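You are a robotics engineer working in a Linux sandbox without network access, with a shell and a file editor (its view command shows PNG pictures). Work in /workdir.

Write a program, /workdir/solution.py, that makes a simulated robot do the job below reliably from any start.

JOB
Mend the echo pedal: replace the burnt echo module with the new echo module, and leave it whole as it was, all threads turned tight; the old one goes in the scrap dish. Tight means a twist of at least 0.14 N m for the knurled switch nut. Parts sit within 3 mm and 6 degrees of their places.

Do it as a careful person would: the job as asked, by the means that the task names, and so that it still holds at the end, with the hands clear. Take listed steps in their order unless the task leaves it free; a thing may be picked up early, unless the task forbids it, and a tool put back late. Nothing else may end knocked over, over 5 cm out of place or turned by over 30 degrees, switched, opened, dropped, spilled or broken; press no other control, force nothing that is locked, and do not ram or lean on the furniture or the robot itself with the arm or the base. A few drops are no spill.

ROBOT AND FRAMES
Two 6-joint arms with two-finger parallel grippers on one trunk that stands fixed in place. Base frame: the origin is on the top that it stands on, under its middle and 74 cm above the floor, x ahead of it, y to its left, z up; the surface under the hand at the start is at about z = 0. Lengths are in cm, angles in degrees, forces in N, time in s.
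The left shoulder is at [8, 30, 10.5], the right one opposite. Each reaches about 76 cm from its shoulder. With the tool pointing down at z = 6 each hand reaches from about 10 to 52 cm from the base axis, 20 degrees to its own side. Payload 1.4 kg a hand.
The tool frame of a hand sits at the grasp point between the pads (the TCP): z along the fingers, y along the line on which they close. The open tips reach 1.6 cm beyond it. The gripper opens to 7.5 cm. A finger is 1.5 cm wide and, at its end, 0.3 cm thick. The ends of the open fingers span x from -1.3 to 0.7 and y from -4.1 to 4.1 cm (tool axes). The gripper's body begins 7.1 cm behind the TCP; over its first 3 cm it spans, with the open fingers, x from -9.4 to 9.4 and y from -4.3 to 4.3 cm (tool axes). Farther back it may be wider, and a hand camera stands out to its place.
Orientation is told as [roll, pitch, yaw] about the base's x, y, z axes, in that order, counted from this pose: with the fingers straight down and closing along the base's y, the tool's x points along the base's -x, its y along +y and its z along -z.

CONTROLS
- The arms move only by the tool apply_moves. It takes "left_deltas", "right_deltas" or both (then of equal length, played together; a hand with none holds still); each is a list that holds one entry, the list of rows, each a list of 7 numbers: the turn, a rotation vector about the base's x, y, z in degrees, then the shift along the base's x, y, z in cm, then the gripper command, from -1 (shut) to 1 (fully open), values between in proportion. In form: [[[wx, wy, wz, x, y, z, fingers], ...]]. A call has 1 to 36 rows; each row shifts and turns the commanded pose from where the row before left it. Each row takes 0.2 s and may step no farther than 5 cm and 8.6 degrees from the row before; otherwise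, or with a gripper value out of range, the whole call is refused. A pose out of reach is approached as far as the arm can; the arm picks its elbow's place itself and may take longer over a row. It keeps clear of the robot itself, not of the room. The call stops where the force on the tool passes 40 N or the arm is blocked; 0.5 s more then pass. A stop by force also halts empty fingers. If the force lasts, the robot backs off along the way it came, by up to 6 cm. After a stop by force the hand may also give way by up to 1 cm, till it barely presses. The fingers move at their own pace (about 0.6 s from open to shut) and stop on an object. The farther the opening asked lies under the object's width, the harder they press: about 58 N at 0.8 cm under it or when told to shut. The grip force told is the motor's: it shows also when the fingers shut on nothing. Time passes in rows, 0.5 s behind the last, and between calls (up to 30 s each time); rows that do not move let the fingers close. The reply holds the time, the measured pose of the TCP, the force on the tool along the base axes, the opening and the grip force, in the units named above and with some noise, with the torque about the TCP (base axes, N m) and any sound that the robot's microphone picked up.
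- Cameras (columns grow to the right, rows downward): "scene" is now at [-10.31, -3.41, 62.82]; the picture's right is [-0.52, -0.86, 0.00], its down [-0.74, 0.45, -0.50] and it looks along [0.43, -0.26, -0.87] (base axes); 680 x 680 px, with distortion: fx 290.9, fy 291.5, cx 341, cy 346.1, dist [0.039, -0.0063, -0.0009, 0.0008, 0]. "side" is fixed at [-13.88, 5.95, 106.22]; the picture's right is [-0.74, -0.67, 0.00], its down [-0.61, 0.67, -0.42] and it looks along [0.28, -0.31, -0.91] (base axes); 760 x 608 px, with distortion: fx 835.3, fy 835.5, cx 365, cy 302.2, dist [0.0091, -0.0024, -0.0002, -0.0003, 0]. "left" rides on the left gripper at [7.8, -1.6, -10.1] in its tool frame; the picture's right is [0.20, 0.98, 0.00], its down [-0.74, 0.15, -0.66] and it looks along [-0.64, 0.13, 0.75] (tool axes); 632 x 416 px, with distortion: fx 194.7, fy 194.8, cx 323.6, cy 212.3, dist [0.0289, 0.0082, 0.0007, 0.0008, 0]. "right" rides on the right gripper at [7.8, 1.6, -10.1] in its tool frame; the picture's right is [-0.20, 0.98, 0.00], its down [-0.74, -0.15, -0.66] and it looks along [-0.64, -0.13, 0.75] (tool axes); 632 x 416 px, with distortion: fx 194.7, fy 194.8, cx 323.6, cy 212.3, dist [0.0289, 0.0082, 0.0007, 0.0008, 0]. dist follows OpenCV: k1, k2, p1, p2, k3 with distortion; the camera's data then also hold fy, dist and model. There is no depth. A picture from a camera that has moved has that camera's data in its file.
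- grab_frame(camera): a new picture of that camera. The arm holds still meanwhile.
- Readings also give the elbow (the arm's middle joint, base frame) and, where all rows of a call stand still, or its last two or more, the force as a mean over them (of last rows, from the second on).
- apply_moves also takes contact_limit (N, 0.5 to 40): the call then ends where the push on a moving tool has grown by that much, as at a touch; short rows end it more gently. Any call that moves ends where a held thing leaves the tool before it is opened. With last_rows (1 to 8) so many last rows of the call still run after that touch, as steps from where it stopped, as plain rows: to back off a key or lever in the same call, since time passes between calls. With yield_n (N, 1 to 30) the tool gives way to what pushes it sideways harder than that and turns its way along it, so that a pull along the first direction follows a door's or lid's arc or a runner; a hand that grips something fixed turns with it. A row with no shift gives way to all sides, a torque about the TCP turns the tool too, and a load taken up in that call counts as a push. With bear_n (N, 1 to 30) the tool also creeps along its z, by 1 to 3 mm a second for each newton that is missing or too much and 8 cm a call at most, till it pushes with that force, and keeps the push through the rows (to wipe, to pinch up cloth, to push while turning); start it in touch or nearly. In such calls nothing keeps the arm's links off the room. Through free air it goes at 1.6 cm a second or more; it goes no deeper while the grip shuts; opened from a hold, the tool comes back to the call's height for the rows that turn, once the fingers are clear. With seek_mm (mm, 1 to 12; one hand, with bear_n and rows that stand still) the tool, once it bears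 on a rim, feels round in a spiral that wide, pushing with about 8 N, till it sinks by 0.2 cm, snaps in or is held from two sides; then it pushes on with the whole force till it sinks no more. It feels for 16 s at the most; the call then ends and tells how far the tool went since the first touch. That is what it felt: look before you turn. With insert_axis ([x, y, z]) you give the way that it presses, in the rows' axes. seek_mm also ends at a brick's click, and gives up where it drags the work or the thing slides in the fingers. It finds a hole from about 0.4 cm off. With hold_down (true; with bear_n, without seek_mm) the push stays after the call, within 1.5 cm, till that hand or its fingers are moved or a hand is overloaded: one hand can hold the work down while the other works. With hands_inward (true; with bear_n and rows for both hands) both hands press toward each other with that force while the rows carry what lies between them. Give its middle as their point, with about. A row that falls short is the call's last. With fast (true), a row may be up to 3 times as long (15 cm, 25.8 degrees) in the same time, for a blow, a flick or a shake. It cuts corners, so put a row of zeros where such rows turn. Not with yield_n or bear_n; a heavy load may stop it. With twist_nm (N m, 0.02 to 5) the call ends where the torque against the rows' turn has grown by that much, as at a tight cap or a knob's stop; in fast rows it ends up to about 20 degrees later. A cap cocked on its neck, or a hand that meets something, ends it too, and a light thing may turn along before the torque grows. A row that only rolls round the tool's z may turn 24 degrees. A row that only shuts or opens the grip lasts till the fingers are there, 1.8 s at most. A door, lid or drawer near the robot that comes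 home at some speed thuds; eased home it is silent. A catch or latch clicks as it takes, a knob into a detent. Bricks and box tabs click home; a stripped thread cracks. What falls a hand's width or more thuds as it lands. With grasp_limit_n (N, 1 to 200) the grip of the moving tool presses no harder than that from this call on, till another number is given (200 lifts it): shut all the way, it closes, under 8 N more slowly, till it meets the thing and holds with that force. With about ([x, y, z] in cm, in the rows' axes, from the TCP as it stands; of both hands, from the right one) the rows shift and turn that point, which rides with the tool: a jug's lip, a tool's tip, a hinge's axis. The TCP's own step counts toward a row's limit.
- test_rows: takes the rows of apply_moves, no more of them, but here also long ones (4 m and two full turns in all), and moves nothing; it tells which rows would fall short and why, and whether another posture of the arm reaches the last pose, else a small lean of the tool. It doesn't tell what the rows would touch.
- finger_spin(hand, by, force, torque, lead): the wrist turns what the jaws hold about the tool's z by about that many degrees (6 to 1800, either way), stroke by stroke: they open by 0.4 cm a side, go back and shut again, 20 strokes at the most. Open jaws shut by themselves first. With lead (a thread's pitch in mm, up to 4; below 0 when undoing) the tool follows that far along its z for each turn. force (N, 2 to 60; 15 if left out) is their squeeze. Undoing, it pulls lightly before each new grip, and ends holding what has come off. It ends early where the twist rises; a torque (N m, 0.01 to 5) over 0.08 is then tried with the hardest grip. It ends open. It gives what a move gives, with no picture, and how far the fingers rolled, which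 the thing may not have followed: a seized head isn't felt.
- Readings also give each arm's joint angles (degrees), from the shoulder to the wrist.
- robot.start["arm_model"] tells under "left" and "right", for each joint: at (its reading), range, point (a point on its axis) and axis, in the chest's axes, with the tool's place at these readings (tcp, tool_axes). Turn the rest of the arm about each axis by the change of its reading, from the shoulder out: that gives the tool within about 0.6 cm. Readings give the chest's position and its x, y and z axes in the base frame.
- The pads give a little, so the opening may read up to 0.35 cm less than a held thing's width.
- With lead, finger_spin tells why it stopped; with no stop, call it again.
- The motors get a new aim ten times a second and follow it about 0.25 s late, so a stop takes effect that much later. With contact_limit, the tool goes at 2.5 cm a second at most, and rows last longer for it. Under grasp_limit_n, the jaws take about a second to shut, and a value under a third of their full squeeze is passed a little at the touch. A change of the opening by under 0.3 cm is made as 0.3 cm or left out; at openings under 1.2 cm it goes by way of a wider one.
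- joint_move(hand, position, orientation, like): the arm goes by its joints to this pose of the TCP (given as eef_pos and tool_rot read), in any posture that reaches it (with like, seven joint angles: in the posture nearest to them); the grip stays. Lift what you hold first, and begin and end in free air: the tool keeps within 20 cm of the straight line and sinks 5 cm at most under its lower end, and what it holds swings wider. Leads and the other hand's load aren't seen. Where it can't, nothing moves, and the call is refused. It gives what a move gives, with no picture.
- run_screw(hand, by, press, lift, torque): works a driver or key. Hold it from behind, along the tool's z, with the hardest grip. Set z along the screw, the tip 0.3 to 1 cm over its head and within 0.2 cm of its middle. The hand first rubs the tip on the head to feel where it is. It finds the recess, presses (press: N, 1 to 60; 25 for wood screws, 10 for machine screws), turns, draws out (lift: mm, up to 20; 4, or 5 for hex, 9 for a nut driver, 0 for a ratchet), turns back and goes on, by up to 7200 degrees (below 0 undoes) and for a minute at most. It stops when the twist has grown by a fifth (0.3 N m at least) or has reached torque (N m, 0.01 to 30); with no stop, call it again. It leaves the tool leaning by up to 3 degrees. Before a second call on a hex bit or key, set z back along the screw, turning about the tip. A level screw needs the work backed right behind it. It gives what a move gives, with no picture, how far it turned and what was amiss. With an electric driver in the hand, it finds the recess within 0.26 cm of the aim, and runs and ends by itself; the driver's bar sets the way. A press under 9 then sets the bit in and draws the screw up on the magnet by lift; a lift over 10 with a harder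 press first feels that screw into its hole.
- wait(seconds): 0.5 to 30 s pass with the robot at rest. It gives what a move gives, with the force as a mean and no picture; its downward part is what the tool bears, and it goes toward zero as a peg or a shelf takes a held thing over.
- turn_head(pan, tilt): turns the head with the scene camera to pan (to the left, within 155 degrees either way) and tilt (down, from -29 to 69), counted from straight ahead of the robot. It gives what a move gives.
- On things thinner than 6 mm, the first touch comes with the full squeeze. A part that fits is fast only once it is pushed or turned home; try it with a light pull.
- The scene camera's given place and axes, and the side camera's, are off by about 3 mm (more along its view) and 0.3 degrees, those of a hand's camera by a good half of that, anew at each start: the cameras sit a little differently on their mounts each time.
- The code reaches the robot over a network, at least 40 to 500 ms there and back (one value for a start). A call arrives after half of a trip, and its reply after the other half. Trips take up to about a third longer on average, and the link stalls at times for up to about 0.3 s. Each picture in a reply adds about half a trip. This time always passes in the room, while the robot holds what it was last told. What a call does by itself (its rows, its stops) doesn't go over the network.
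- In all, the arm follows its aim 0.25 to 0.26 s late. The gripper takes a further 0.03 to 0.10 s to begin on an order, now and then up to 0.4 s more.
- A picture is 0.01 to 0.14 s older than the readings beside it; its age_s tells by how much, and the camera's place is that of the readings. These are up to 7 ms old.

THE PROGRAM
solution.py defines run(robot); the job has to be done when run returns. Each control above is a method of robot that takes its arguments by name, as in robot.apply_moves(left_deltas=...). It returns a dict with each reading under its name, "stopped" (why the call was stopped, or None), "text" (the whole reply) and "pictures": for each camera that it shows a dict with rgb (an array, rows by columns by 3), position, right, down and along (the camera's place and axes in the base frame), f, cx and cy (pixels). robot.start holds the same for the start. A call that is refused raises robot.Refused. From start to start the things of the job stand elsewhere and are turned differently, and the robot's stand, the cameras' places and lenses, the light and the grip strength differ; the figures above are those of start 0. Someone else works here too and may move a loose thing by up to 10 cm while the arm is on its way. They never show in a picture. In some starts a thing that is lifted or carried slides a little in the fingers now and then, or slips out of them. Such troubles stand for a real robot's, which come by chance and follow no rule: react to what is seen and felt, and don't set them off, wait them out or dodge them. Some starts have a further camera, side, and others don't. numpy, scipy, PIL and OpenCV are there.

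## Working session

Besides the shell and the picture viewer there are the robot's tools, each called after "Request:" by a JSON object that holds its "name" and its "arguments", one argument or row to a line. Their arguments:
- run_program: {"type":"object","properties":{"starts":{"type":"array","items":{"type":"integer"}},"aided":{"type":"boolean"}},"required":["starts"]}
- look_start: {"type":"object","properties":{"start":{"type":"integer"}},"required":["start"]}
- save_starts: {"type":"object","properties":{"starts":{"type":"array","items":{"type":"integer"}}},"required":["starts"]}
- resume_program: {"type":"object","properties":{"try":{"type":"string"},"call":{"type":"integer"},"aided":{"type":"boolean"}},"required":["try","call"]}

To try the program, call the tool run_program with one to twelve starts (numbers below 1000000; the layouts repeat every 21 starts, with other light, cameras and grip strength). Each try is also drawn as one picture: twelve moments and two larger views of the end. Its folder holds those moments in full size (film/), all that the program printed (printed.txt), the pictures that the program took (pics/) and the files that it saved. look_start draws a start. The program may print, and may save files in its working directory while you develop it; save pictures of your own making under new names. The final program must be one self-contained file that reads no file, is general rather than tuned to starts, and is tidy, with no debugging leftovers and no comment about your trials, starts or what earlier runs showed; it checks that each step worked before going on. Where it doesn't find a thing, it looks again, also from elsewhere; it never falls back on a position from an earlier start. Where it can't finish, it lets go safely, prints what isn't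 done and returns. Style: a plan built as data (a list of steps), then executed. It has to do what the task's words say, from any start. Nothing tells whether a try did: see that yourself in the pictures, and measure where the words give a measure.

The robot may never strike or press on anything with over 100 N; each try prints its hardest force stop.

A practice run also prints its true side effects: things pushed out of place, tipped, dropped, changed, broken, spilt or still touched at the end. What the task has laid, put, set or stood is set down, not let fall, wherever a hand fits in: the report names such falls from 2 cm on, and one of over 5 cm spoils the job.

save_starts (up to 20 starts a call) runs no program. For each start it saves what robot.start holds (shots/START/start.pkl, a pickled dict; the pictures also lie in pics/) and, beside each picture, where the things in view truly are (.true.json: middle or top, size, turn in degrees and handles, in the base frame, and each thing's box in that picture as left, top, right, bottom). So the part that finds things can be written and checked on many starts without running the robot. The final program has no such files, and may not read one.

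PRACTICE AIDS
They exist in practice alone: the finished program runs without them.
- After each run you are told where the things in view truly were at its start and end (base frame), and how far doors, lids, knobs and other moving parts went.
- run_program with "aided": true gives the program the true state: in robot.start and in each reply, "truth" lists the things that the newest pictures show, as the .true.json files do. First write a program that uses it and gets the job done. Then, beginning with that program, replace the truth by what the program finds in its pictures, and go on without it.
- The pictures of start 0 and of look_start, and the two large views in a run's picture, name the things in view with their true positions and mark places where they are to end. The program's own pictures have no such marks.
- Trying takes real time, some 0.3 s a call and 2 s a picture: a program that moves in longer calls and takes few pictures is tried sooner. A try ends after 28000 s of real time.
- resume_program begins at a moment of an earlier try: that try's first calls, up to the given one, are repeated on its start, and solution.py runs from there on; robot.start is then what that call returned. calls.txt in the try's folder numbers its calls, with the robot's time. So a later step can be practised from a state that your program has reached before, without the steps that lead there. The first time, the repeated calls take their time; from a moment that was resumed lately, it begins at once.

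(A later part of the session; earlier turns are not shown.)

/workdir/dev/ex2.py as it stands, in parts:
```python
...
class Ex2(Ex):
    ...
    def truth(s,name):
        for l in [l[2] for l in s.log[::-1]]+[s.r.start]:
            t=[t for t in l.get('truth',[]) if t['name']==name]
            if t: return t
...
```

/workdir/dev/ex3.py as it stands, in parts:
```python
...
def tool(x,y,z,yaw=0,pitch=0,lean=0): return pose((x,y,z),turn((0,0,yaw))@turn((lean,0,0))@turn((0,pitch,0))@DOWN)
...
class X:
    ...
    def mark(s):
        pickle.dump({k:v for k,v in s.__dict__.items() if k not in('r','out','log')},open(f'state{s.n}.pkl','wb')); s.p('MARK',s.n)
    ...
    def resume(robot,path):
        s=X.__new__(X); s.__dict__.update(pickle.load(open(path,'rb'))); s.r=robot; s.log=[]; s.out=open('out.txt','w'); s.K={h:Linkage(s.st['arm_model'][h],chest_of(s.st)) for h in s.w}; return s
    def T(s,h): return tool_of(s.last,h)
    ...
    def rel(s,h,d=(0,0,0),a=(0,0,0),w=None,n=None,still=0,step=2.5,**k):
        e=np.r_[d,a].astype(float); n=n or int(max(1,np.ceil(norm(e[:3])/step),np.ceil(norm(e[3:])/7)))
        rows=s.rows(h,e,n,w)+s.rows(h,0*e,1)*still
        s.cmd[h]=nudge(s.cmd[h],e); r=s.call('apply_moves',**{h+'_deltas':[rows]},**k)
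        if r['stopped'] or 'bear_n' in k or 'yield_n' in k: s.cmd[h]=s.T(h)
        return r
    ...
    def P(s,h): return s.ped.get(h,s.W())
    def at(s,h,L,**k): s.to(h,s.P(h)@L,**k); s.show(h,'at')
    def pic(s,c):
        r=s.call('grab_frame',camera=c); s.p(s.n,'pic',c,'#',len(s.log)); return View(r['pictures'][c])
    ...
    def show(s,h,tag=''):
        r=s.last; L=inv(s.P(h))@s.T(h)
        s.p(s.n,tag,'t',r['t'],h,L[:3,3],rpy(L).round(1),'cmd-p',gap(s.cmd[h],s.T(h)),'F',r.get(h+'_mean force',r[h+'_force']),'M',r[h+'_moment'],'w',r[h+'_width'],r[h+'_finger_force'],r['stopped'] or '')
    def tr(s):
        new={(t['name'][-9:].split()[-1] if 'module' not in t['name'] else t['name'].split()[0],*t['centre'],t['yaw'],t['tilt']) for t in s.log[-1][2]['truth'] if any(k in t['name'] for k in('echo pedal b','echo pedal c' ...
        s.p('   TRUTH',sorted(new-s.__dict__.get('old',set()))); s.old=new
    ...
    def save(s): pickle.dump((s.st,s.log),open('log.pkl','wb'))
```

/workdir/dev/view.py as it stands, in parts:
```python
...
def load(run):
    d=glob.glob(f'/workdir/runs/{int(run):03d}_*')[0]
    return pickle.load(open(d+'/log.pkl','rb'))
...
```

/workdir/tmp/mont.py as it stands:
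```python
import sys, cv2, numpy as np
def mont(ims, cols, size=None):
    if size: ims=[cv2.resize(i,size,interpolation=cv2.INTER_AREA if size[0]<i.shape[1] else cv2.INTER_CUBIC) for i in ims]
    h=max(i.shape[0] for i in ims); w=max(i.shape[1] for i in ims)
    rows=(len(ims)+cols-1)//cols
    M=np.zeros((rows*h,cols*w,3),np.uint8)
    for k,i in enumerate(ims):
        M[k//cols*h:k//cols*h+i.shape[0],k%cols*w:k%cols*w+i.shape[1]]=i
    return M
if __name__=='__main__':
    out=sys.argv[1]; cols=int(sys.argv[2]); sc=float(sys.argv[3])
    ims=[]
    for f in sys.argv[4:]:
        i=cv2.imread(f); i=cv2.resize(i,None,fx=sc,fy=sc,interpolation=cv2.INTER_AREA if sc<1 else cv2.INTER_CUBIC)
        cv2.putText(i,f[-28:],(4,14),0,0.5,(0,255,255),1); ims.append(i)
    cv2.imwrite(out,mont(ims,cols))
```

```bash
cd /workdir; cat dev/vis.py dev/draw.py dev/view.py
```

```text
from arm import *

# ---------------------------------------------------------------- shapes and their edges in a picture


def rounded(length, width, radius=0.0, at=(0.0, 0.0)):
    """Outline of a rectangle with round corners, counter-clockwise."""
    points = []
    for k, corner in enumerate([(1, 1), (-1, 1), (-1, -1), (1, -1)]):
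        angles = np.radians(90 * k + np.linspace(0, 90, 4 if radius else 1))
        middle = np.array(corner) * [length / 2 - radius, width / 2 - radius]
        points += list(middle + radius * np.c_[np.cos(angles), np.sin(angles)])
    return np.array(points) + at


def circle(radius, at=(0.0, 0.0)):
    angles = np.linspace(0, 2 * np.pi, 32 if radius > 0.5 else 16, endpoint=False)
    return radius * np.c_[np.cos(angles), np.sin(angles)] + at


def lifted(outline, z):
    return np.c_[outline, np.full(len(outline), float(z))]


def stitches(starts, ends, pitch):
    """Evenly spread points on line segments, with their directions and the segment of each."""
    lengths = norm(ends - starts, 1)
    counts = np.maximum(np.round(lengths / pitch), 1).astype(int)
    owner = np.repeat(np.arange(len(starts)), counts)
    share = (np.concatenate([np.arange(c) for c in counts]) + 0.5) / counts[owner]
    return starts[owner] + share[:, None] * (ends - starts)[owner], unit(ends - starts)[owner], owner


class Solid:
    """A convex body that hides what lies behind it."""

    def __init__(self, corners):
        self.corners = np.asarray(corners, float)
        self.planes = np.unique(ConvexHull(self.corners).equations.round(6), axis=0)

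    def hides(self, eye, points, grow=0.0):
        normals, offsets = self.planes[:, :3], self.planes[:, 3] - grow
        start = normals @ eye + offsets
        slope = (points - eye) @ normals.T
        cut = -start / np.where(np.abs(slope) < 1e-9, 1e-9, slope)
        enter = np.where(slope < 0, cut, 0.0).max(1)
        return enter < np.minimum(np.where(slope >= 0, cut, 1.0).min(1), 1.0)


class Prism(Solid):
    """An upright convex prism, drawn in by taper at its top; weights: trust in its top, foot and side edges."""

    def __init__(self, outline, foot, top, weights=(1.0, 0.5, 1.0), pitch=0.18, taper=1.0):
        crown = outline.mean(0) + taper * (outline - outline.mean(0))
        self.rings = [lifted(crown, top), lifted(outline, foot)]
        super().__init__(np.vstack(self.rings))
        self.weights = weights
        self.rims = [stitches(ring, np.roll(ring, -1, 0), pitch) for ring in self.rings]
        self.ribs = stitches(self.rings[1], self.rings[0], pitch)
        self.outward = np.cross(np.roll(self.rings[1], -1, 0) - self.rings[1], self.rings[0] - self.rings[1])

    def edges(self, eye):
        front = dot(eye - self.rings[1], self.outward) > 0
        above, below = eye[2] > self.rings[0][0, 2], eye[2] < self.rings[1][0, 2]
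        shown = (front | above, front | below, front != np.roll(front, 1))
        for (points, ways, owner), seen, weight in zip([*self.rims, self.ribs], shown, self.weights):
            yield points[seen[owner]], ways[seen[owner]], weight


class Mark:
    """A line through points: a printed outline, the rim of a hole or a silhouette."""

    def __init__(self, points, weight=1.0, pitch=0.18):
        points = np.asarray(points, float)
        self.points, self.ways, _ = stitches(points[:-1], points[1:], pitch)
        self.weight = weight

    def edges(self, eye):
        yield self.points, self.ways, self.weight


def loop(outline, z, weight=1.0):
    return Mark(lifted(np.vstack([outline, outline[:1]]), z), weight)


def visible_edges(shape, frame, blockers=()):
    """Points, directions and weights of the edges that a camera sees of a shape at frame (camera axes)."""
    eye = inv(frame)[:3, 3]
    found = [(p, d, np.full(len(p), w)) for piece in shape for p, d, w in piece.edges(eye) if w]
    points, ways, weights = (np.concatenate(column) for column in zip(*found))
    seen = carry(frame, points)[:, 2] > 1.0
    for piece in shape:
        if isinstance(piece, Solid):
            seen &= ~piece.hides(eye, points + 0.05 * unit(eye - points), -0.01)
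    for solid, place, grow in blockers:
        seen &= ~solid.hides(inv(place)[:3, 3], carry(inv(place) @ frame, points), grow)
    return points[seen], ways[seen], weights[seen]


def normals_in(view, points, ways):
    pixels = view.project(points)
    return pixels, unit(view.project(points + 0.01 * ways) - pixels)[..., ::-1] * [1, -1]


def edge_scores(view, edges, frames, blur=1.0):
    """How well the edges lie on the picture's own, from 0 to 1, at each of the frames."""
    points, ways, weights = edges
    scores = []
    for batch in np.array_split(frames, 1 + len(frames) * len(points) // 300000):
        turns = batch[:, :3, :3].transpose(0, 2, 1)
        pixels, across = normals_in(view, points @ turns + batch[:, None, :3, 3], ways @ turns)
        xx, xy, yy = np.moveaxis(view.sample(pixels, view.slopes(blur)), -1, 0)
        mine = np.maximum(xx * across[..., 0] ** 2 + 2 * xy * across[..., 0] * across[..., 1]
                          + yy * across[..., 1] ** 2, 0)
        strength = np.maximum(np.sqrt(mine) - np.sqrt(np.maximum(xx + yy - mine, 0)), 0) * np.hypot(blur, 1)
        scores.append((strength / (strength + 0.03) * view.inside(pixels)) @ weights / weights.sum())
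    return np.concatenate(scores)


def edge_offsets(view, pixels, across, reach):
    """Distance (px) to the nearest clear edge along each normal, and how clear it is."""
    steps = np.arange(-reach - 1, reach + 1.01, 0.5)
    profile = view.sample(pixels[:, None] + across[:, None] * steps[:, None], view.smooth(0.6))
    slope, steps = norm(profile[:, 2:] - profile[:, :-2], 2), steps[1:-1]
    peak = (slope[:, 1:-1] >= slope[:, :-2]) & (slope[:, 1:-1] >= slope[:, 2:])
    liking = np.sqrt(slope) * np.exp(-0.5 * (steps / (0.55 * reach)) ** 2)
    best, rows = np.argmax(liking[:, 1:-1] * peak, 1) + 1, np.arange(len(pixels))
    a, b, c = (slope[rows, best + k] for k in (-1, 0, 1))
    offsets = steps[best] + 0.5 * np.clip(0.5 * (a - c) / np.minimum(a - 2 * b + c, -1e-6), -1, 1)
    return offsets, np.clip((b - 0.015) / 0.04, 0, 1) * peak.any(1)


class Fit:
    """A shape's frame in a camera's axes; match is the share of its edges found, seen their number."""

    def __init__(self, frame, match=0.0, seen=0.0, information=None):
        self.frame, self.match, self.seen, self.information = frame, match, seen, information


def fit_edges(view, shape, frame, spread, blockers=(), reaches=(4, 3, 2, 2, 2), expected=None):
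    """Draws a shape onto a picture's edges. spread: covariance of a step from expected, in its own axes."""
    expected = frame if expected is None else expected
    firmness = np.linalg.inv(spread)
    for reach in reaches:
        points, ways, weights = visible_edges(shape, frame, blockers)
        pixels, across = normals_in(view, carry(frame, points), ways @ frame[:3, :3].T)
        keep = view.inside(pixels, 4)
        if keep.sum() < 8:
            return Fit(frame)
        points, weights, pixels, across = points[keep], weights[keep], pixels[keep], across[keep]
        offsets, clear = edge_offsets(view, pixels, across, reach)
        moves = np.stack([dot(view.project(carry(frame @ nudge(np.eye(4), e), points)) - pixels, across)
                          for e in 1e-3 * np.eye(6)], 1) / 1e-3
        drift, step = gap(inv(expected) @ frame, np.eye(4)), np.zeros(6)
        for scale in reach * np.array([1.0, 0.6, 0.4, 0.3, 0.3, 0.3]):
            trust = weights * clear / (1 + ((offsets - moves @ step) / scale) ** 2) ** 2 * (2.0 / reach) ** 2
            information = moves.T @ (moves * trust[:, None])
            step = np.linalg.solve(information + firmness, moves.T @ (trust * offsets) - firmness @ drift)
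        frame = frame @ nudge(np.eye(4), step)
    found = (np.abs(offsets - moves @ step) < 0.7) * (clear > 0.2)
    return Fit(frame, float(found @ weights / weights.sum()), float(weights.sum()), information)


def spread_of(*sigmas):
    return np.diag(np.square(sigmas))


def search(view, shape, frame, shift, swing, spread, blockers=(), tries=3):
    """Looks for a shape within shift (cm) and swing (degrees) of frame, in its own plane; the best fit."""
    edges = visible_edges(shape, frame, blockers)
    if len(edges[0]) < 8:
        return Fit(frame)
    edges = [column[::1 + len(column) // 160] for column in edges]
    size = norm(edges[0][:, :2], 1).max()
    pixel = norm(frame[:3, 3]) / view.focal[0]
    pitch = max(1.5 * pixel, shift / 14)
    axis = np.arange(-np.ceil(shift / pitch), np.ceil(shift / pitch) + 0.5) * pitch
    yaws = np.linspace(-swing, swing, 1 + 2 * int(np.radians(swing) * size / pitch / 1.5))
    yaws = yaws if len(yaws) > 1 else np.zeros(1)
    grid = np.stack(np.meshgrid(yaws, axis, axis, indexing="ij"), -1).reshape(-1, 3)
    steps = np.repeat([flat(yaw=a) for a in yaws], len(axis) ** 2, 0)
    steps[:, :2, 3] = grid[:, 1:]
    blur = float(np.clip(np.round(0.7 * pitch / pixel), 1, 4))
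    scores = edge_scores(view, edges, frame @ steps, blur)
    fits = []
    for _ in range(tries):
        best = int(np.argmax(scores))
        reaches = (2 + 2 * blur, 2 + blur, 3, 2, 2, 2)
        fits.append(fit_edges(view, shape, frame @ steps[best], spread, blockers, reaches))
        apart = np.hypot(norm(grid[:, 1:] - grid[best, 1:], 1), np.radians(grid[:, 0] - grid[best, 0]) * size)
        scores = np.where(apart < 3 * pitch, -1, scores)
    return max(fits, key=lambda fit: fit.match * fit.seen)


def finger_lines(width):
    """The fingers' outline as their own camera sees it, in the tool's axes."""
    outer = [(0.7, 0.27, 1.5), (0.7, 0.735, -1.1), (0.71, 2.18, -4.6)]
    inner = [(0.55, 0, 1.6), (-0.46, 0, 1.6), (-2.33, 0.04, -0.6), (-4.52, 0.2, -3.0)]
    return [Mark((np.array(line) + [0, width / 2, 0]) * [1, sign, 1], pitch=0.12)
            for sign in (1, -1) for line in (outer, inner)]


def gripper(width):
    """The fingers and the gripper's body as solids, in the tool's axes."""
    tip = [(0.7, 0, 1.6), (-0.46, 0, 1.6), (0.7, 0.27, 1.6), (-0.46, 0.27, 1.6)]
    waist = [(0.7, 0, -1.1), (0.7, 0.74, -1.1), (-2.8, 0, -1.1), (-2.8, 0.5, -1.1)]
    root = [(0.7, 0, -5.6), (0.7, 2.6, -5.6), (-6.9, 0, -5.6), (-6.9, 1.0, -5.6)]
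    return [Solid((np.array(part) + [0, width / 2, 0]) * [1, sign, 1])
            for sign in (1, -1) for part in (tip + waist, waist + root)
            ] + [Prism(rounded(10.2, width + 5.2, at=(-4.4, 0)), -20, -5.6, pitch=9)]
from vis import *
from view import *
np.set_printoptions(precision=2,suppress=True,linewidth=200)
def overlay(v,items,sc=4,pad=12,box=None,gamma=1):
    pts=[]
    for shape,T,bl in items:
        p,d,w=visible_edges(shape,T,bl); pts.append(v.project(carry(T,p)))
    al=np.vstack(pts); al=al[v.inside(al)]
    if box is None: x0,y0=np.maximum(al.min(0)-pad,0).astype(int); x1,y1=(al.max(0)+pad).astype(int)
    else: x0,y0,x1,y1=box
    im=cv2.resize(v.rgb[y0:y1,x0:x1,::-1],None,fx=sc,fy=sc,interpolation=cv2.INTER_CUBIC)
    if gamma!=1: im=(255*(im/255.)**gamma).astype(np.uint8)
    for k,p in enumerate(pts):
        for u in p: cv2.circle(im,tuple((((u-[x0,y0]+0.5)*sc-0.5)*16).astype(int)),14,[(0,0,255),(255,0,255),(0,255,0),(255,255,0)][k%4],-1,cv2.LINE_AA,4)
    return im
def rect(v,T,x0,x1,y0,y1,z,res=40):
    xs,ys=np.meshgrid(np.arange(x0,x1,1/res),np.arange(y1,y0,-1/res))
    return cv2.remap(v.rgb,v.project(carry(T,np.stack([xs,ys,np.full_like(xs,z)],-1))).astype(np.float32),None,cv2.INTER_CUBIC)[...,::-1].copy()
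def reading_at(st,log,n):
    return ([st]+[l[2] for l in log[:n] if 'right_eef_pos' in l[2]])[-1]
def hand_blockers(v,r,h,grow=0.12):
    T=inv(v.frame)@tool_of(r,h); return [(s,T,grow) for s in gripper(r[h+'_width'])]
KX=(-6.2,-3.0,0.2)
COVER=[Prism(rounded(16,5.81,0.45),0.6,3.7,(1,0.0,0.7),0.25)]
def knob(x): return [Prism(circle(0.84,(x,0)),3.8,5.3)]
PEDAL=COVER+sum([knob(x) for x in KX],[])+[Prism(circle(1.04,(6.3,0)),3.7,4.61,(0.5,0.2,0.2))]
import sys, pickle, cv2, numpy as np, glob
sys.path.insert(0,'/workdir/tmp')
from mont import mont
def load(run):
    d=glob.glob(f'/workdir/runs/{int(run):03d}_*')[0]
    return pickle.load(open(d+'/log.pkl','rb'))
def pics(run):
    st,log=load(run); out={}
    for i,l in enumerate(log):
        for c,p in l[2].get('pictures',{}).items(): p['cam']=c; out[i+1]=p
    return out
if __name__=='__main__':
    # view.py run cols scale [crop x0,y0,x1,y1|-] n n n
    P=pics(sys.argv[1]); cols=int(sys.argv[2]); sc=float(sys.argv[3]); ims=[]
    for n in sys.argv[5:] or P:
        i=P[int(n)]['rgb'][...,::-1].copy()
        if sys.argv[4]!='-':
            x0,y0,x1,y1=map(int,sys.argv[4].split(',')); i=i[y0:y1,x0:x1]
        i=cv2.resize(i,None,fx=sc,fy=sc,interpolation=cv2.INTER_AREA if sc<1 else cv2.INTER_CUBIC)
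        cv2.putText(i,str(n),(4,14),0,0.5,(0,255,255),1); ims.append(i)
    cv2.imwrite('/workdir/tmp/v.png',mont(ims,cols))
```

```bash
cd /workdir; cat dev/ex3.py dev/o.sh dev/shapefit.py; cat solution.py; cat tmp/mont.py
```

```text
from draw import *
import pickle, os
from scipy.spatial.transform import Rotation
def tool(x,y,z,yaw=0,pitch=0,lean=0): return pose((x,y,z),turn((0,0,yaw))@turn((lean,0,0))@turn((0,pitch,0))@DOWN)
def tip(x,y,z,yaw=0,pitch=0,lean=0,depth=1.6): return tool(x,y,z,yaw,pitch,lean)@pose((0,0,-depth))
def rpy(T): return Rotation.from_matrix(T[:3,:3]@DOWN).as_euler('xyz',degrees=True)
KP=np.array([80,80,80,10,10,10.])
class X:
    def __init__(s,robot):
        s.r=robot; s.st=robot.start; s.last=robot.start; s.log=[]; s.ped={}; s.n=0
        s.w={h:min(7.5,s.last[h+'_width']) for h in ('left','right')}
        s.cmd={h:s.T(h) for h in s.w}; s.K={h:Linkage(s.st['arm_model'][h],chest_of(s.st)) for h in s.w}
        s.out=open('out.txt','w'); s.tru={}; s.note(s.st)
    def note(s,r):
        for n in {t['name'] for t in r.get('truth',[])}: s.tru[n]=[t for t in r['truth'] if t['name']==n]
    def p(s,*a): print(*a,file=s.out,flush=True)
    def mark(s):
        pickle.dump({k:v for k,v in s.__dict__.items() if k not in('r','out','log')},open(f'state{s.n}.pkl','wb')); s.p('MARK',s.n)
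    @staticmethod
    def resume(robot,path):
        s=X.__new__(X); s.__dict__.update(pickle.load(open(path,'rb'))); s.r=robot; s.log=[]; s.out=open('out.txt','w'); s.K={h:Linkage(s.st['arm_model'][h],chest_of(s.st)) for h in s.w}; return s
    def T(s,h): return tool_of(s.last,h)
    def call(s,name,**k):
        s.n+=1; r=getattr(s.r,name)(**k)
        if 'left_eef_pos' in r: s.last=r
        s.note(r); s.log.append((name,k,r,{h:c.copy() for h,c in s.cmd.items()}))
        ex=[l for l in r['text'].split('\n') if l and not l.startswith(('t:','left_','right_','chest','head pan','right joints','left joints'))]
        ex=[l[:110] for l in ex if not l.startswith('stops so far')]
        if ex and name!='grab_frame': s.p('     ',s.n,name,ex)
        return r
    def rows(s,h,e,n,w=None):
        if w is not None: s.w[h]=w
        return [[*map(float,e[3:]/n),*map(float,e[:3]/n),float(s.w[h]/3.75-1)]]*n
    def rel(s,h,d=(0,0,0),a=(0,0,0),w=None,n=None,still=0,step=2.5,**k):
        e=np.r_[d,a].astype(float); n=n or int(max(1,np.ceil(norm(e[:3])/step),np.ceil(norm(e[3:])/7)))
        rows=s.rows(h,e,n,w)+s.rows(h,0*e,1)*still
        s.cmd[h]=nudge(s.cmd[h],e); r=s.call('apply_moves',**{h+'_deltas':[rows]},**k)
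        if r['stopped'] or 'bear_n' in k or 'yield_n' in k: s.cmd[h]=s.T(h)
        return r
    def go(s,h,G,**k):
        e=gap(G,s.cmd[h]); return s.rel(h,e[:3],e[3:],**k)
    def to(s,h,G,it=3,tol=0.04,**k):
        s.go(h,G,**k)
        for i in range(it):
            e=gap(G,s.T(h))
            if norm(e[:3])<tol: break
            s.rel(h,e[:3]*0.8,e[3:]*0.6)
    def W(s):
        t=s.tru['echo pedal base'][0]; return flat(*t['centre'][:2],0,t['yaw'])
    def P(s,h): return s.ped.get(h,s.W())
    def at(s,h,L,**k): s.to(h,s.P(h)@L,**k); s.show(h,'at')
    def pic(s,c):
        r=s.call('grab_frame',camera=c); s.p(s.n,'pic',c,'#',len(s.log)); return View(r['pictures'][c])
    def see(s,h,shape=None,wide=None,keep=True):
        v=s.pic(h); shape=shape or PEDAL; bl=hand_blockers(v,s.last,h); wide=h not in s.ped if wide is None else wide
        f=search(v,shape,inv(v.frame)@s.P(h),*((2.5,8,spread_of(1,1,1,4,4,4)) if wide else (1,3,spread_of(.5,.5,.3,1,1,2))),bl)
        L=inv(v.frame@f.frame)@s.T(h); s.p('   fit',round(f.match,2),int(f.seen),'tcp in pedal',L[:3,3],rpy(L))
        if f.match>0.6 and keep: s.ped[h]=v.frame@f.frame
        elif wide: raise RuntimeError('bad fit')
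        return v
    def show(s,h,tag=''):
        r=s.last; L=inv(s.P(h))@s.T(h)
        s.p(s.n,tag,'t',r['t'],h,L[:3,3],rpy(L).round(1),'cmd-p',gap(s.cmd[h],s.T(h)),'F',r.get(h+'_mean force',r[h+'_force']),'M',r[h+'_moment'],'w',r[h+'_width'],r[h+'_finger_force'],r['stopped'] or '')
    def tr(s):
        new={(t['name'][-9:].split()[-1] if 'module' not in t['name'] else t['name'].split()[0],*t['centre'],t['yaw'],t['tilt']) for t in s.log[-1][2]['truth'] if any(k in t['name'] for k in('echo pedal b','echo pedal c','module','nut','knob'))}
        s.p('   TRUTH',sorted(new-s.__dict__.get('old',set()))); s.old=new
    def ff(s,h,F,M=(0,0,0)):
        J=s.K[h].jacobian(s.T(h)); Jr=J*np.r_[[0.01]*3,[np.pi/180]*3][:,None]*180/np.pi
        return J@np.degrees(Jr.T@np.r_[F,M]/KP)
    def sync(s,h): s.cmd[h]=s.T(h)
    def press(s,h,F,dz=0.5):
        s.rel(h,(0,0,-dz)); f=s.ff(h,(0,0,-F)); s.rel(h,f[:3],f[3:],n=5,still=2); s.show(h,'press'); return f
    def relax(s,h,f,up=4):
        s.rel(h,-f[:3],-f[3:],n=4); s.rel(h,(0,0,up))
    def save(s): pickle.dump((s.st,s.log),open('log.pkl','wb'))
#!/bin/bash
d=$(ls -d /workdir/runs/$(printf %03d $1)_* | head -1)
cut -c1-${2:-300} $d/out.txt | sed -e "s/('l base'/(B/g; s/'module'/M/g; s/'ch nut'/N/; s/' cover'/C/; s/'l knob'/K/g; s/  */ /g; s/\.0,/,/g"
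from ex3 import *
def refine(make,theta,data,spread,steps=6,free=None,scale=None):
    """data: list of [view,frame,blockers,extra,expected]"""
    theta=np.array(theta,float); free=list(range(len(theta))) if free is None else free
    for it in range(steps):
        H=np.eye(len(free))*5; g=np.zeros(len(free)); ms=[]; res=[]
        for d in data:
            v,T,bl,ex,T0=d; sh=make(theta,ex); f=fit_edges(v,sh,T,spread,bl,(3,2,2) if it else (6,4,3,2,2),T0); d[1]=T=f.frame; ms.append(f.match)
            if f.match<0.55: continue
            p,w,wt=visible_edges(sh,T,bl); px,ac=normals_in(v,carry(T,p),w@T[:3,:3].T); k=v.inside(px,4); p,wt,px,ac=p[k],wt[k],px[k],ac[k]
            off,cl=edge_offsets(v,px,ac,2); W=wt*cl/(1+(off/0.7)**2)**2; res.append(np.sqrt((W*off**2).sum()/W.sum()))
            Jp=np.stack([dot(v.project(carry(T@nudge(np.eye(4),e),p))-px,ac) for e in 1e-3*np.eye(6)],1)/1e-3
            Jt=[]
            for i in free:
                t=theta.copy(); t[i]+=1e-3; eye=inv(T)[:3,3]; q=np.concatenate([a for pc in make(t,ex) for a,b,c in pc.edges(eye) if c])
                q=q[np.argmin(norm(p[:,None]-q[None],2),1)]; dd=dot(v.project(carry(T,q))-px,ac)/1e-3; Jt.append(np.where(norm(q-p,1)<0.01,dd,0))
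            Jt=np.array(Jt).T; A=Jp.T@(Jp*W[:,None])+np.linalg.inv(spread); B=Jt.T@(Jp*W[:,None])
            H+=Jt.T@(Jt*W[:,None])-B@np.linalg.solve(A,B.T); g+=Jt.T@(W*off)
        theta[free]+=np.linalg.solve(H,g); print(it,np.round(theta,3).tolist(),'match',np.mean(ms).round(3),'res',np.mean(res).round(3))
    return theta
import sys; sys.path.insert(0,'/workdir/dev')
from ex3 import *
def run(robot):
    e=X.resume(robot,'/workdir/runs/011_start8/state119.pkl'); h='right'; w='left'
    try:
        shape=COVER+PEDAL[-1:]
        e.at(h,tool(6.1,0,5.45,10),it=1,n=6); e.see(h,shape); e.at(h,tool(6.3,0,5.45,10),it=2)
        for k in range(30):
            e.rel(h,w=0); e.show(h,'grip')
            e.rel(h,a=(0,0,140),n=10)
            e.show(h,'turned'); e.tr(); z=e.T(h)[2,3]
            e.rel(h,(0,0,0.7)); 
            if e.T(h)[2,3]>z+0.35: break
            e.rel(h,(0,0,-0.7)); e.rel(h,w=3.2)
            dz=5.45+0.035*k-(inv(e.P(h))@e.T(h))[2,3]
            e.rel(h,(0,0,dz),a=(0,0,-140),n=10)
        e.show(h,'lift'); e.pic(h); e.rel(h,(0,0,3)); e.tr(); e.pic(h); e.mark()
        e.relax(w,e.fw); e.at(w,tool(-14,0,11,90,0,-10),it=0,w=3)
        e.at(h,tool(9,-8,9,90),it=0); e.at(h,tool(9,-8,2.2,90),it=1); e.rel(h,(0,0,-0.9),n=4); e.show(h); e.tr(); e.rel(h,w=3.4); e.rel(h,(0,0,7)); e.tr(); e.pic(h)
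        e.at(h,tool(0.5,0,9,170),it=0,w=7.5); e.see(h,COVER); e.mark()
        e.at(h,tool(1.5,0,6.5,180),it=1); e.see(h,COVER); e.at(h,tool(1.5,0,3.6,180),it=2); e.rel(h,w=0); e.show(h); e.see(h,COVER,keep=False); e.mark()
        for k in range(4): e.rel(h,(0,0,0.7)); e.show(h); e.tr()
        e.rel(h,(0,0,4),n=4); e.show(h); e.tr(); e.pic(h); e.pic(w); e.mark()
    finally: e.save()
import sys, cv2, numpy as np
def mont(ims, cols, size=None):
    if size: ims=[cv2.resize(i,size,interpolation=cv2.INTER_AREA if size[0]<i.shape[1] else cv2.INTER_CUBIC) for i in ims]
    h=max(i.shape[0] for i in ims); w=max(i.shape[1] for i in ims)
    rows=(len(ims)+cols-1)//cols
    M=np.zeros((rows*h,cols*w,3),np.uint8)
    for k,i in enumerate(ims):
        M[k//cols*h:k//cols*h+i.shape[0],k%cols*w:k%cols*w+i.shape[1]]=i
    return M
if __name__=='__main__':
    out=sys.argv[1]; cols=int(sys.argv[2]); sc=float(sys.argv[3])
    ims=[]
    for f in sys.argv[4:]:
        i=cv2.imread(f); i=cv2.resize(i,None,fx=sc,fy=sc,interpolation=cv2.INTER_AREA if sc<1 else cv2.INTER_CUBIC)
        cv2.putText(i,f[-28:],(4,14),0,0.5,(0,255,255),1); ims.append(i)
    cv2.imwrite(out,mont(ims,cols))
```

View /workdir/start0/pics/000_scene.png

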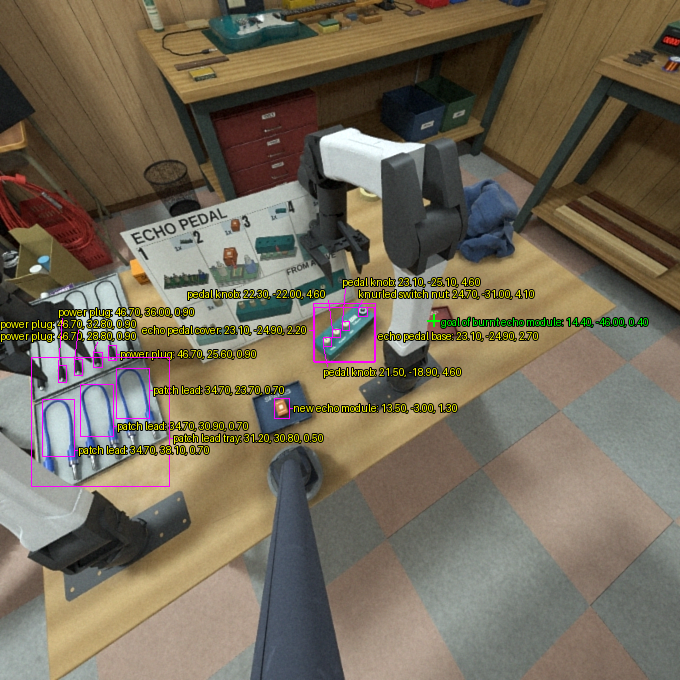

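```bash
cd /workdir; ls runs runs/013_start8 runs/013_start8/* | head -80; python -c "
import pickle
t=pickle.load(open('tmp/truth.pkl','rb'))
for k,v in t[8].items(): print(k,v)
"; cat dev/cal2.py dev/fit0.py
```

```text
runs/013_start8/calls.txt
runs/013_start8/film.png
runs/013_start8/log.pkl
runs/013_start8/out.txt
runs/013_start8/printed.txt
runs/013_start8/solution.py
runs/013_start8/state308.pkl
runs/013_start8/state320.pkl
runs/013_start8/state328.pkl
runs/013_start8/state335.pkl

runs:
003_start8
004_start8
005_start8
006_start25
007_start8
008_start12
008_start27
008_start36
008_start8
009_start8
010_start8
011_start8
012_start8
013_start8

runs/013_start8:
calls.txt
film
film.png
log.pkl
out.txt
pics
printed.txt
solution.py
state308.pkl
state320.pkl
state328.pkl
state335.pkl

runs/013_start8/film:
00_134s.png
01_151s.png
02_171s.png
03_202s.png
04_227s.png
05_253s.png
06_284s.png
07_316s.png
08_351s.png
09_412s.png
10_459s.png
11_484s.png

runs/013_start8/pics:
145_right.json
145_right.png
148_right.json
148_right.png
353_right.json
353_right.png
355_right.json
355_right.png
366_right.json
366_right.png
368_right.json
368_right.png
371_right.json
371_right.png
376_right.json
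376_right.png
383_right.json
383_right.png
384_left.json
384_left.png
echo pedal base {'name': 'echo pedal base', 'centre': [24.3, -7.7, 2.7], 'size': [16.0, 5.8, 5.3], 'yaw': -77.0, 'tilt': 0, 'foot_top_z': [0.0, 5.3], 'box': [203, 232, 299, 339]}
echo pedal cover {'name': 'echo pedal cover', 'centre': [24.3, -7.6, 2.2], 'size': [16.0, 5.8, 3.1], 'yaw': -77.0, 'tilt': 0, 'foot_top_z': [0.6, 3.7], 'box': [198, 221, 299, 338]}
new echo module {'name': 'new echo module', 'centre': [14.2, 10.8, 1.3], 'size': [2.2, 3.4, 1.8], 'yaw': -95.0, 'tilt': 0, 'foot_top_z': [0.4, 2.2], 'box': [183, 407, 213, 439]}
knurled switch nut {'name': 'knurled switch nut', 'centre': [25.8, -13.8, 4.1], 'size': [2.2, 2.2, 0.9], 'yaw': -77.0, 'tilt': 0, 'foot_top_z': [3.7, 4.6], 'box': [266, 230, 282, 246]}
pedal knob {'name': 'pedal knob', 'centre': [22.9, -1.6, 4.6], 'size': [1.7, 1.7, 1.6], 'yaw': -77.0, 'tilt': 0, 'foot_top_z': [3.8, 5.4], 'box': [214, 301, 228, 316]}
scrap dish {'name': 'scrap dish', 'top': [22.5, -40.2, 0.4], 'size': [10.2, 8.2], 'yaw': -106.0}
patch lead {'name': 'patch lead', 'centre': [34.7, 33.7, 0.7], 'corners': [[39.9, 32.6, 0.6], [39.9, 35.3, 0.6], [28.3, 35.6, 1.0], [28.3, 31.6, 1.0]], 'top_z': 1.0, 'box': [-32, 407, 6, 457]}
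power plug {'name': 'power plug', 'centre': [46.7, 31.6, 0.9], 'size': [1.1, 1.1, 4.6], 'yaw': -90.0, 'tilt': 91, 'foot_top_z': [0.4, 1.5]}
patch plug {'name': 'patch plug', 'centre': [24.8, 31.6, 1.1], 'size': [1.3, 1.3, 7.4], 'yaw': -90.0, 'tilt': 90, 'foot_top_z': [0.4, 1.7], 'box': [3, 455, 41, 497]}
patch lead tray {'name': 'patch lead tray', 'centre': [31.2, 40.8, 0.5], 'size': [22.4, 21.5, 1.0], 'yaw': -90.0, 'tilt': 0, 'foot_top_z': [0.0, 1.0], 'box': [-32, 384, 57, 570]}
from ex3 import *
D=pickle.load(open('/workdir/tmp/cal.pkl','rb'))
def skew(v): return np.array([[0,-v[2],v[1]],[v[2],0,-v[0]],[-v[1],v[0],0]])
def shiftJ(J,a,b): return np.vstack([J[:3]-skew(b-a)@J[3:]*np.pi/180,J[3:]])
for mode in (0,1,2):
  print('mode',mode)
  for (d,h),(m,ch,W,rows) in D.items():
    K=Linkage(m,ch); A=[];b=[];ex=[]
    Ms=[r[5] for r in rows if r[5] is not None]; M0=nudge(Ms[0],np.mean([gap(x,Ms[0]) for x in Ms],0))
    for C,T,f,q,dq,_ in rows:
        Tt=W@inv(f.frame)@inv(M0)
        e=gap(Tt,T); J=K.jacobian(T); P=K.posture(T)
        M=shiftJ(np.kron(np.eye(2),T[:3,:3]),T[:3,3],T[:3,3])
        Wp=shiftJ(np.eye(6),W[:3,3],T[:3,3])
        com=carry(T,[-4,0,-11]); tau=-(shiftJ(J,T[:3,3],com)[2])*57.3/20   # gravity lever /20cm
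        A.append(np.hstack([J,M,Wp,J*np.sign(dq),J*tau,J*np.tanh(tau*20)])); b.append(e); ex.append((J,T))
    A=np.array(A); b=np.array(b); e=1e-4
    w=1/np.array([.05,.05,.05,.2,.2,.2]); pr=1/np.r_[[2]*6,[.15]*3,[.2]*3,.03,.03,.03,.01,.01,.3,[0.3 if mode else e]*6,[0.5 if mode>1 else e]*6,[0.3 if mode>1 else e]*6]
    x=np.linalg.lstsq(np.vstack([(A*w[:,None]).reshape(-1,36),np.diag(pr)]),np.r_[(b*w).ravel(),np.zeros(36)],rcond=None)[0]
    r=b-A@x
    print(d[-7:],h[0],*([x[:6],'mount',x[6:12]] if mode==0 else [x[18:24]] if mode==1 else [x[24:30],x[30:36]]),'res',r.std(0))
from geo import *
def rrect(L,W,r,ds=0.25):
    pts=[];tan=[]
    for k,(sx,sy) in enumerate([(1,1),(-1,1),(-1,-1),(1,-1)]):
        c=np.array([sx*(L/2-r),sy*(W/2-r)])
        for a in np.radians(90*k+np.array([22,45,68])):
            pts.append(c+r*np.array([np.cos(a),np.sin(a)])); tan.append([-np.sin(a),np.cos(a)])
        a=np.radians(90*k+90); p=c+r*np.array([np.cos(a),np.sin(a)]); t=np.array([-np.sin(a),np.cos(a)])
        ln=(L if k%2==0 else W)-2*r
        for s in np.arange(ds/2,ln,ds): pts.append(p+t*s); tan.append(t)
    return np.array(pts),np.array(tan)
def match(v,T,P,D,reach):
    X=carry(T,P); u=v.project(X); t=v.project(carry(T,P+0.01*D))-u; t/=norm(t,1)[:,None]; n=t[:,::-1]*[1,-1]
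    s=np.arange(-reach-1,reach+1.01,0.5)
    pr=v.sample(u[:,None]+n[:,None]*s[None,:,None],0.6)
    g=norm(pr[:,2:]-pr[:,:-2],2); s=s[1:-1]
    w=g*np.exp(-0.5*(s/(0.6*reach))**2)
    pk=(g[:,1:-1]>=g[:,:-2])&(g[:,1:-1]>=g[:,2:])
    k=np.argmax(w[:,1:-1]*pk,1)+1; i=np.arange(len(k))
    a,b,c=g[i,k-1],g[i,k],g[i,k+1]
    off=s[k]+0.5*np.clip(0.5*(a-c)/np.minimum(a-2*b+c,-1e-6),-1,1)
    return u,n,off,np.clip(b/0.06,0,1)*v.inside(u)
def fit(v,T,P,D,reaches=(16,12,8,5,3,2,2,2)):
    for reach in reaches:
        u,n,off,w=match(v,T,P,D,reach)
        Jm=np.stack([((v.project(carry(nudge(T,e*1e-3),P))-u)*n).sum(1)/1e-3 for e in np.eye(6)],1)
        d=np.zeros(6); pri=np.diag([1,1,1,.1,.1,.1])*(reach/4)**2
        for it in range(6):
            r=off-Jm@d; ww=w/(1+(r/(0.2*reach))**2)**2 if it else w
            d=np.linalg.solve(Jm.T@(Jm*ww[:,None])+pri,Jm.T@(ww*off))
        T=nudge(T,d)
    return T,np.median(np.abs(r)),np.mean(np.abs(r)<0.5)
def rect(v,T,x0,x1,y0,y1,z,res=40):
    xs,ys=np.meshgrid(np.arange(x0,x1,1/res),np.arange(y1,y0,-1/res))
    return cv2.remap(v.rgb,v.project(carry(T,np.stack([xs,ys,np.full_like(xs,z)],-1))).astype(np.float32),None,cv2.INTER_CUBIC)
def teal_init(v,T,z=3.7):
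    return T
```

```bash
cd /workdir; bash dev/o.sh 13 220 | tail -75 | head -50; cat runs/013_start8/solution.py | head -30
```

```text
234 grip t 326.4 right [5.39 1.31 5.5 ] [ 2.8 1.8 10. ] cmd-p [-1.17 -0.9 -0.67 -2.02 1.36 -0.2 ] F [3.11, 2.1, 1.42] M [0.12, -0.04, -0.04] w 0.0 41.8 
235 turned t 329.3 right [5.23 0.59 5.69] [ -2.5 -3.1 149.9] cmd-p [-0.43 -0.89 -0.88 -2.94 1.33 -0.15] F [3.6, 2.7, 5.0] M [0.16, 0.04, -0.12] w 0.0 42.0 
 TRUTH [('base', 24.6, -7.7, 2.7, -78, 0), ('cover', 24.6, -7.8, 2.1, -78, 0), ('nut', 25.9, -13.9, 4.3, 60, 0)]
240 grip t 336.6 right [ 5.87 -0.08 5.53] [-0.3 1.3 10.9] cmd-p [ 0.07 -0.11 -0.49 -0.31 -1.28 -1.18] F [-1.3, 0.65, 0.74] M [0.1, -0.07, 0.03] w 1.93 53.7 
241 turned t 339.4 right [ 7.61 -0.36 5.76] [ -2.8 2.7 149.4] cmd-p [-0.08 1.65 -0.73 2.71 -0.04 0.22] F [4.8, -1.4, 3.8] M [0.1, 0.43, -0.11] w 1.93 53.7 
 TRUTH [('base', 24.6, -7.8, 2.7, -78, 0), ('cover', 24.6, -7.8, 2.2, -78, 0), ('nut', 25.9, -13.9, 4.3, -177, 0)]
246 grip t 346.7 right [ 6.1 -0.06 5.65] [-0.4 0.2 10.5] cmd-p [-0.01 0.11 -0.31 0.73 -0.93 -0.77] F [-0.07, 0.15, -0.15] M [0.04, -0.01, 0.01] w 1.93 53.9 
247 turned t 349.8 right [ 7.37 -0.09 5.83] [ -3.2 2.3 149.8] cmd-p [-0.28 1.35 -0.49 2.44 0.47 -0.19] F [6.2, 2.1, 3.6] M [-0.01, 0.34, -0.15] w 1.96 54.6 
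 TRUTH [('base', 24.6, -7.8, 2.7, -77, 0), ('cover', 24.7, -7.8, 2.2, -77, 0), ('nut', 26, -13.9, 4.4, -40, 0)]
252 grip t 357.1 right [6.33 0.07 5.92] [-0.2 0.1 10.6] cmd-p [-0.2 0.3 -0.23 0.74 -0.7 -0.86] F [2.08, 2.22, 0.67] M [-0.06, 0.06, 0.0] w 1.93 54.4 
253 turned t 359.9 right [7.25 0.03 6.14] [ -3.2 1.9 149.5] cmd-p [-0.38 1.2 -0.45 2.06 0.58 0.11] F [1.3, -3.9, -0.2] M [0.15, 0.26, -0.11] w 1.96 53.7 
 TRUTH [('nut', 26, -13.9, 4.4, 95, 0)]
258 grip t 367.2 right [6.24 0.06 6.15] [-0.2 0.3 10.3] cmd-p [-0.17 0.21 -0.26 0.56 -0.79 -0.57] F [1.84, 1.92, -0.02] M [-0.01, 0.11, 0.07] w 1.96 53.9 
259 turned t 370.0 right [ 7.33 -0.06 6.35] [ -3.4 2. 149.2] cmd-p [-0.32 1.3 -0.46 2.21 0.74 0.4 ] F [3.9, -0.9, 1.5] M [0.11, 0.19, -0.14] w 1.96 53.9 
 TRUTH [('cover', 24.7, -7.9, 2.2, -77, 0), ('nut', 26, -13.9, 4.4, -133, 0)]
264 grip t 377.4 right [6.27 0.06 6.17] [-0.5 -0.1 10.4] cmd-p [-0.18 0.24 -0.24 1.04 -0.9 -0.67] F [1.91, 0.89, 0.67] M [-0.06, 0.04, 0.02] w 2.02 54.1 
265 turned t 380.2 right [ 7.37 -0.08 6.42] [ -3.2 2.1 149.3] cmd-p [-0.31 1.34 -0.49 2.25 0.52 0.31] F [6.1, 2.9, 2.2] M [-0.16, 0.25, -0.17] w 1.96 54.4 
 TRUTH [('nut', 26, -14, 4.5, 1, 0)]
270 grip t 387.6 right [6.29 0.07 6.1 ] [-0.3 -0.1 10.4] cmd-p [-0.19 0.26 -0.21 0.96 -0.72 -0.66] F [0.2, -0.31, 0.41] M [-0.04, 0.03, 0.01] w 2.07 54.0 
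271 turned t 390.4 right [ 7.32 -0.02 6.31] [ -3.4 2.2 149.6] cmd-p [-0.35 1.28 -0.42 2.4 0.69 0. ] F [5.1, -0.6, 1.5] M [0.13, 0.26, -0.11] w 2.07 54.1 
 TRUTH [('nut', 26, -14, 4.5, 125, 0)]
276 grip t 397.7 right [6.27 0.09 6.27] [-0.2 -0.1 10.3] cmd-p [-0.21 0.24 -0.3 0.92 -0.62 -0.56] F [1.2, 1.46, 0.14] M [-0.09, 0.03, 0.02] w 2.07 53.9 
277 turned t 400.6 right [ 7.4 -0.05 6.55] [ -3.6 2.6 149.4] cmd-p [-0.35 1.37 -0.58 2.84 0.76 0.19] F [1.2, -3.2, 0.0] M [-0.01, 0.07, -0.12] w 2.07 53.7 
 TRUTH [('base', 24.7, -7.8, 2.7, -77, 0), ('cover', 24.8, -7.9, 2.2, -77, 0), ('nut', 26.1, -14, 4.5, -109, 0)]
282 grip t 407.9 right [6.31 0.15 6.09] [-0.1 -0.1 10.4] cmd-p [-0.27 0.26 -0.19 0.88 -0.53 -0.66] F [2.25, 2.11, 1.07] M [-0.13, 0.02, -0.06] w 2.07 53.6 
283 turned t 410.7 right [ 7.53 -0.06 6.28] [ -3.6 2.6 149.4] cmd-p [-0.36 1.5 -0.38 2.84 0.76 0.19] F [5.6, -1.7, 1.7] M [0.15, 0.29, -0.16] w 1.96 53.7 
 TRUTH [('nut', 26.1, -14, 4.6, 7, 0)]
288 grip t 418.0 right [6.22 0.1 6.35] [-0.3 -0. 10.3] cmd-p [-0.21 0.19 -0.28 0.87 -0.76 -0.56] F [-0.59, 0.66, -0.07] M [-0.1, 0.02, -0.01] w 1.96 53.7 
289 turned t 420.8 right [ 7.46 -0.04 6.52] [ -3.5 2.4 149.5] cmd-p [-0.37 1.42 -0.45 2.62 0.72 0.1 ] F [3, -1.9, 1.3] M [0.08, 0.22, -0.03] w 1.96 53.8 
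 TRUTH [('base', 24.7, -7.9, 2.7, -77, 0), ('nut', 26.1, -14, 4.6, 137, 0)]
294 grip t 428.2 right [6.25 0.06 6.35] [-0.3 -0. 10.2] cmd-p [-0.18 0.22 -0.31 0.87 -0.76 -0.46] F [-1.07, -0.01, 0.0] M [-0.07, -0.09, -0.01] w 1.96 53.5 
295 turned t 431.1 right [ 7.46 -0.08 6.57] [ -3.4 2.4 149.7] cmd-p [-0.33 1.43 -0.53 2.59 0.63 -0.1 ] F [2.7, -4.1, 0.3] M [0.07, 0.1, -0.13] w 1.96 54.3 
 TRUTH [('cover', 24.7, -7.9, 2.2, -77, 0), ('nut', 26.1, -14, 4.6, -88, 0)]
300 grip t 438.8 right [6.17 0.07 6.29] [-0.2 -0.1 10.5] cmd-p [-0.17 0.14 -0.26 0.92 -0.62 -0.76] F [1.38, 0.41, 0.3] M [0.03, 0, -0.02] w 2.02 54.7 
301 turned t 441.6 right [ 7.6 -0.11 6.54] [ -3.4 2.9 149.3] cmd-p [-0.34 1.57 -0.51 3.07 0.48 0.29] F [3.7, 0, 1.9] M [0.02, -0.16, -0.15] w 1.96 54.1 
 TRUTH [('cover', 24.8, -7.9, 2.2, -77, 0), ('nut', 26.1, -14, 4.7, 46, 0)]
305 lift t 447.7 right [6.25 0.27 6.49] [ 0.2 -0.1 10.4] cmd-p [-0.38 0.17 -0.33 0.76 -0.26 -0.66] F [4.5, 3.2, 1.7] M [-0.07, 0, 0.02] w 3.15 0.2 
306 pic right # 187
 TRUTH [('cover', 24.7, -8, 2.2, -77, 0), ('nut', 26.1, -14, 4.7, 26, 0)]
308 pic right # 189
MARK 308
311 at t 454.1 left [-14.08 -0.36 10.68] [-9.7 0.3 90.2] cmd-p [ 0.36 0.03 0.33 -0.22 -0.37 -0.13] F [-0.9, -0.4, -2.4] M [-0.13, 0, 0.04] w 2.99 0.1 
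312 at t 457.4 right [ 9.2 -7.69 9.3 ] [-0.6 -0.6 90.2] cmd-p [-0.36 0.12 -0.29 0.39 0.71 -0.19] F [2.5, 0.6, 0.7] M [-0.04, 0.02, -0.07] w 3.15 0.0 
314 at t 459.8 right [ 9.2 -7.93 2.15] [-0.7 -0.1 90.4] cmd-p [-0.4 0.29 -0.24 0.76 0.71 -0.57] F [1.3, -1, 1.0] M [-0.02, 0.03, 0.03] w 3.15 0.1 
315 t 461.4 right [ 9.05 -7.96 1.77] [-0.6 -0.2 90.4] cmd-p [-0.33 0.15 -0.76 0.64 0.78 -0.56] F [-0.1, -0.5, 6.5] M [0.09, -0.07, -0.04] w 3.15 0.0 
 TRUTH []
 TRUTH []
318 pic right # 199
 319 apply_moves ['right hand out of reach, approached as far as the arm can: row 9 (row 9: the arm would meet the other arm; sho']
319 at t 467.4 right [ 3.5 -2.65 8.99] [ -0.6 -0.3 143.8] cmd-p [ 1.86 3.54 -0.05 0.43 0.83 26.22] F [-0.2, -2.1, -0.7] M [-0.01, -0.01, -0.04] w 7.45 0.0 
import sys; sys.path.insert(0,'/workdir/dev')
from ex3 import *
def run(robot):
    e=X.resume(robot,'/workdir/runs/011_start8/state119.pkl'); h='right'; w='left'
    try:
        shape=COVER+PEDAL[-1:]
        e.at(h,tool(6.1,0,5.45,10),it=1,n=6); e.see(h,shape); e.at(h,tool(6.3,0,5.45,10),it=2)
        for k in range(30):
            e.rel(h,w=0); e.show(h,'grip')
            e.rel(h,a=(0,0,140),n=10)
            e.show(h,'turned'); e.tr(); z=e.T(h)[2,3]
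            e.rel(h,(0,0,0.7)); 
            if e.T(h)[2,3]>z+0.35: break
            e.rel(h,(0,0,-0.7)); e.rel(h,w=3.2)
            dz=5.45+0.035*k-(inv(e.P(h))@e.T(h))[2,3]
            e.rel(h,(0,0,dz),a=(0,0,-140),n=10)
        e.show(h,'lift'); e.pic(h); e.rel(h,(0,0,3)); e.tr(); e.pic(h); e.mark()
        e.relax(w,e.fw); e.at(w,tool(-14,0,11,90,0,-10),it=0,w=3)
        e.at(h,tool(9,-8,9,90),it=0); e.at(h,tool(9,-8,2.2,90),it=1); e.rel(h,(0,0,-0.9),n=4); e.show(h); e.tr(); e.rel(h,w=3.4); e.rel(h,(0,0,7)); e.tr(); e.pic(h)
        e.at(h,tool(0.5,0,9,170),it=0,w=7.5); e.see(h,COVER); e.mark()
        e.at(h,tool(1.5,0,6.5,180),it=1); e.see(h,COVER); e.at(h,tool(1.5,0,3.6,180),it=2); e.rel(h,w=0); e.show(h); e.see(h,COVER,keep=False); e.mark()
        for k in range(4): e.rel(h,(0,0,0.7)); e.show(h); e.tr()
        e.rel(h,(0,0,4),n=4); e.show(h); e.tr(); e.pic(h); e.pic(w); e.mark()
    finally: e.save()
```

```bash
cd /workdir; cat > solution.py <<'EOF'
import sys; sys.path.insert(0,'/workdir/dev')
from ex3 import *
def run(robot):
    e=X.resume(robot,'/workdir/runs/013_start8/state308.pkl'); h='right'; w='left'
    try:
        R=e.P(h)[:3,:3]; sh=R@[0.9,0,0]
        e.at(h,tool(6.25,0.05,6.05,10),it=2)
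        for k in range(30):
            e.rel(h,w=0); e.show(h,'grip')
            e.rel(h,sh,a=(0,0,140),n=17)
            e.show(h,'turned'); e.tr(); z=e.T(h)[2,3]
            e.rel(h,(0,0,0.7)); e.show(h,'test')
            if e.T(h)[2,3]>z+0.35: break
            e.rel(h,(0,0,-0.7)); e.rel(h,w=3.2)
            dz=6.05+0.035*k-(inv(e.P(h))@e.T(h))[2,3]
            e.rel(h,-sh+[0,0,dz],a=(0,0,-140),n=17)
        e.show(h,'lift'); e.pic(h); e.rel(h,(0,0,3)); e.tr(); e.pic(h); e.pic('scene'); e.mark()
    finally: e.save()
EOF
```

```text
(no output)
```

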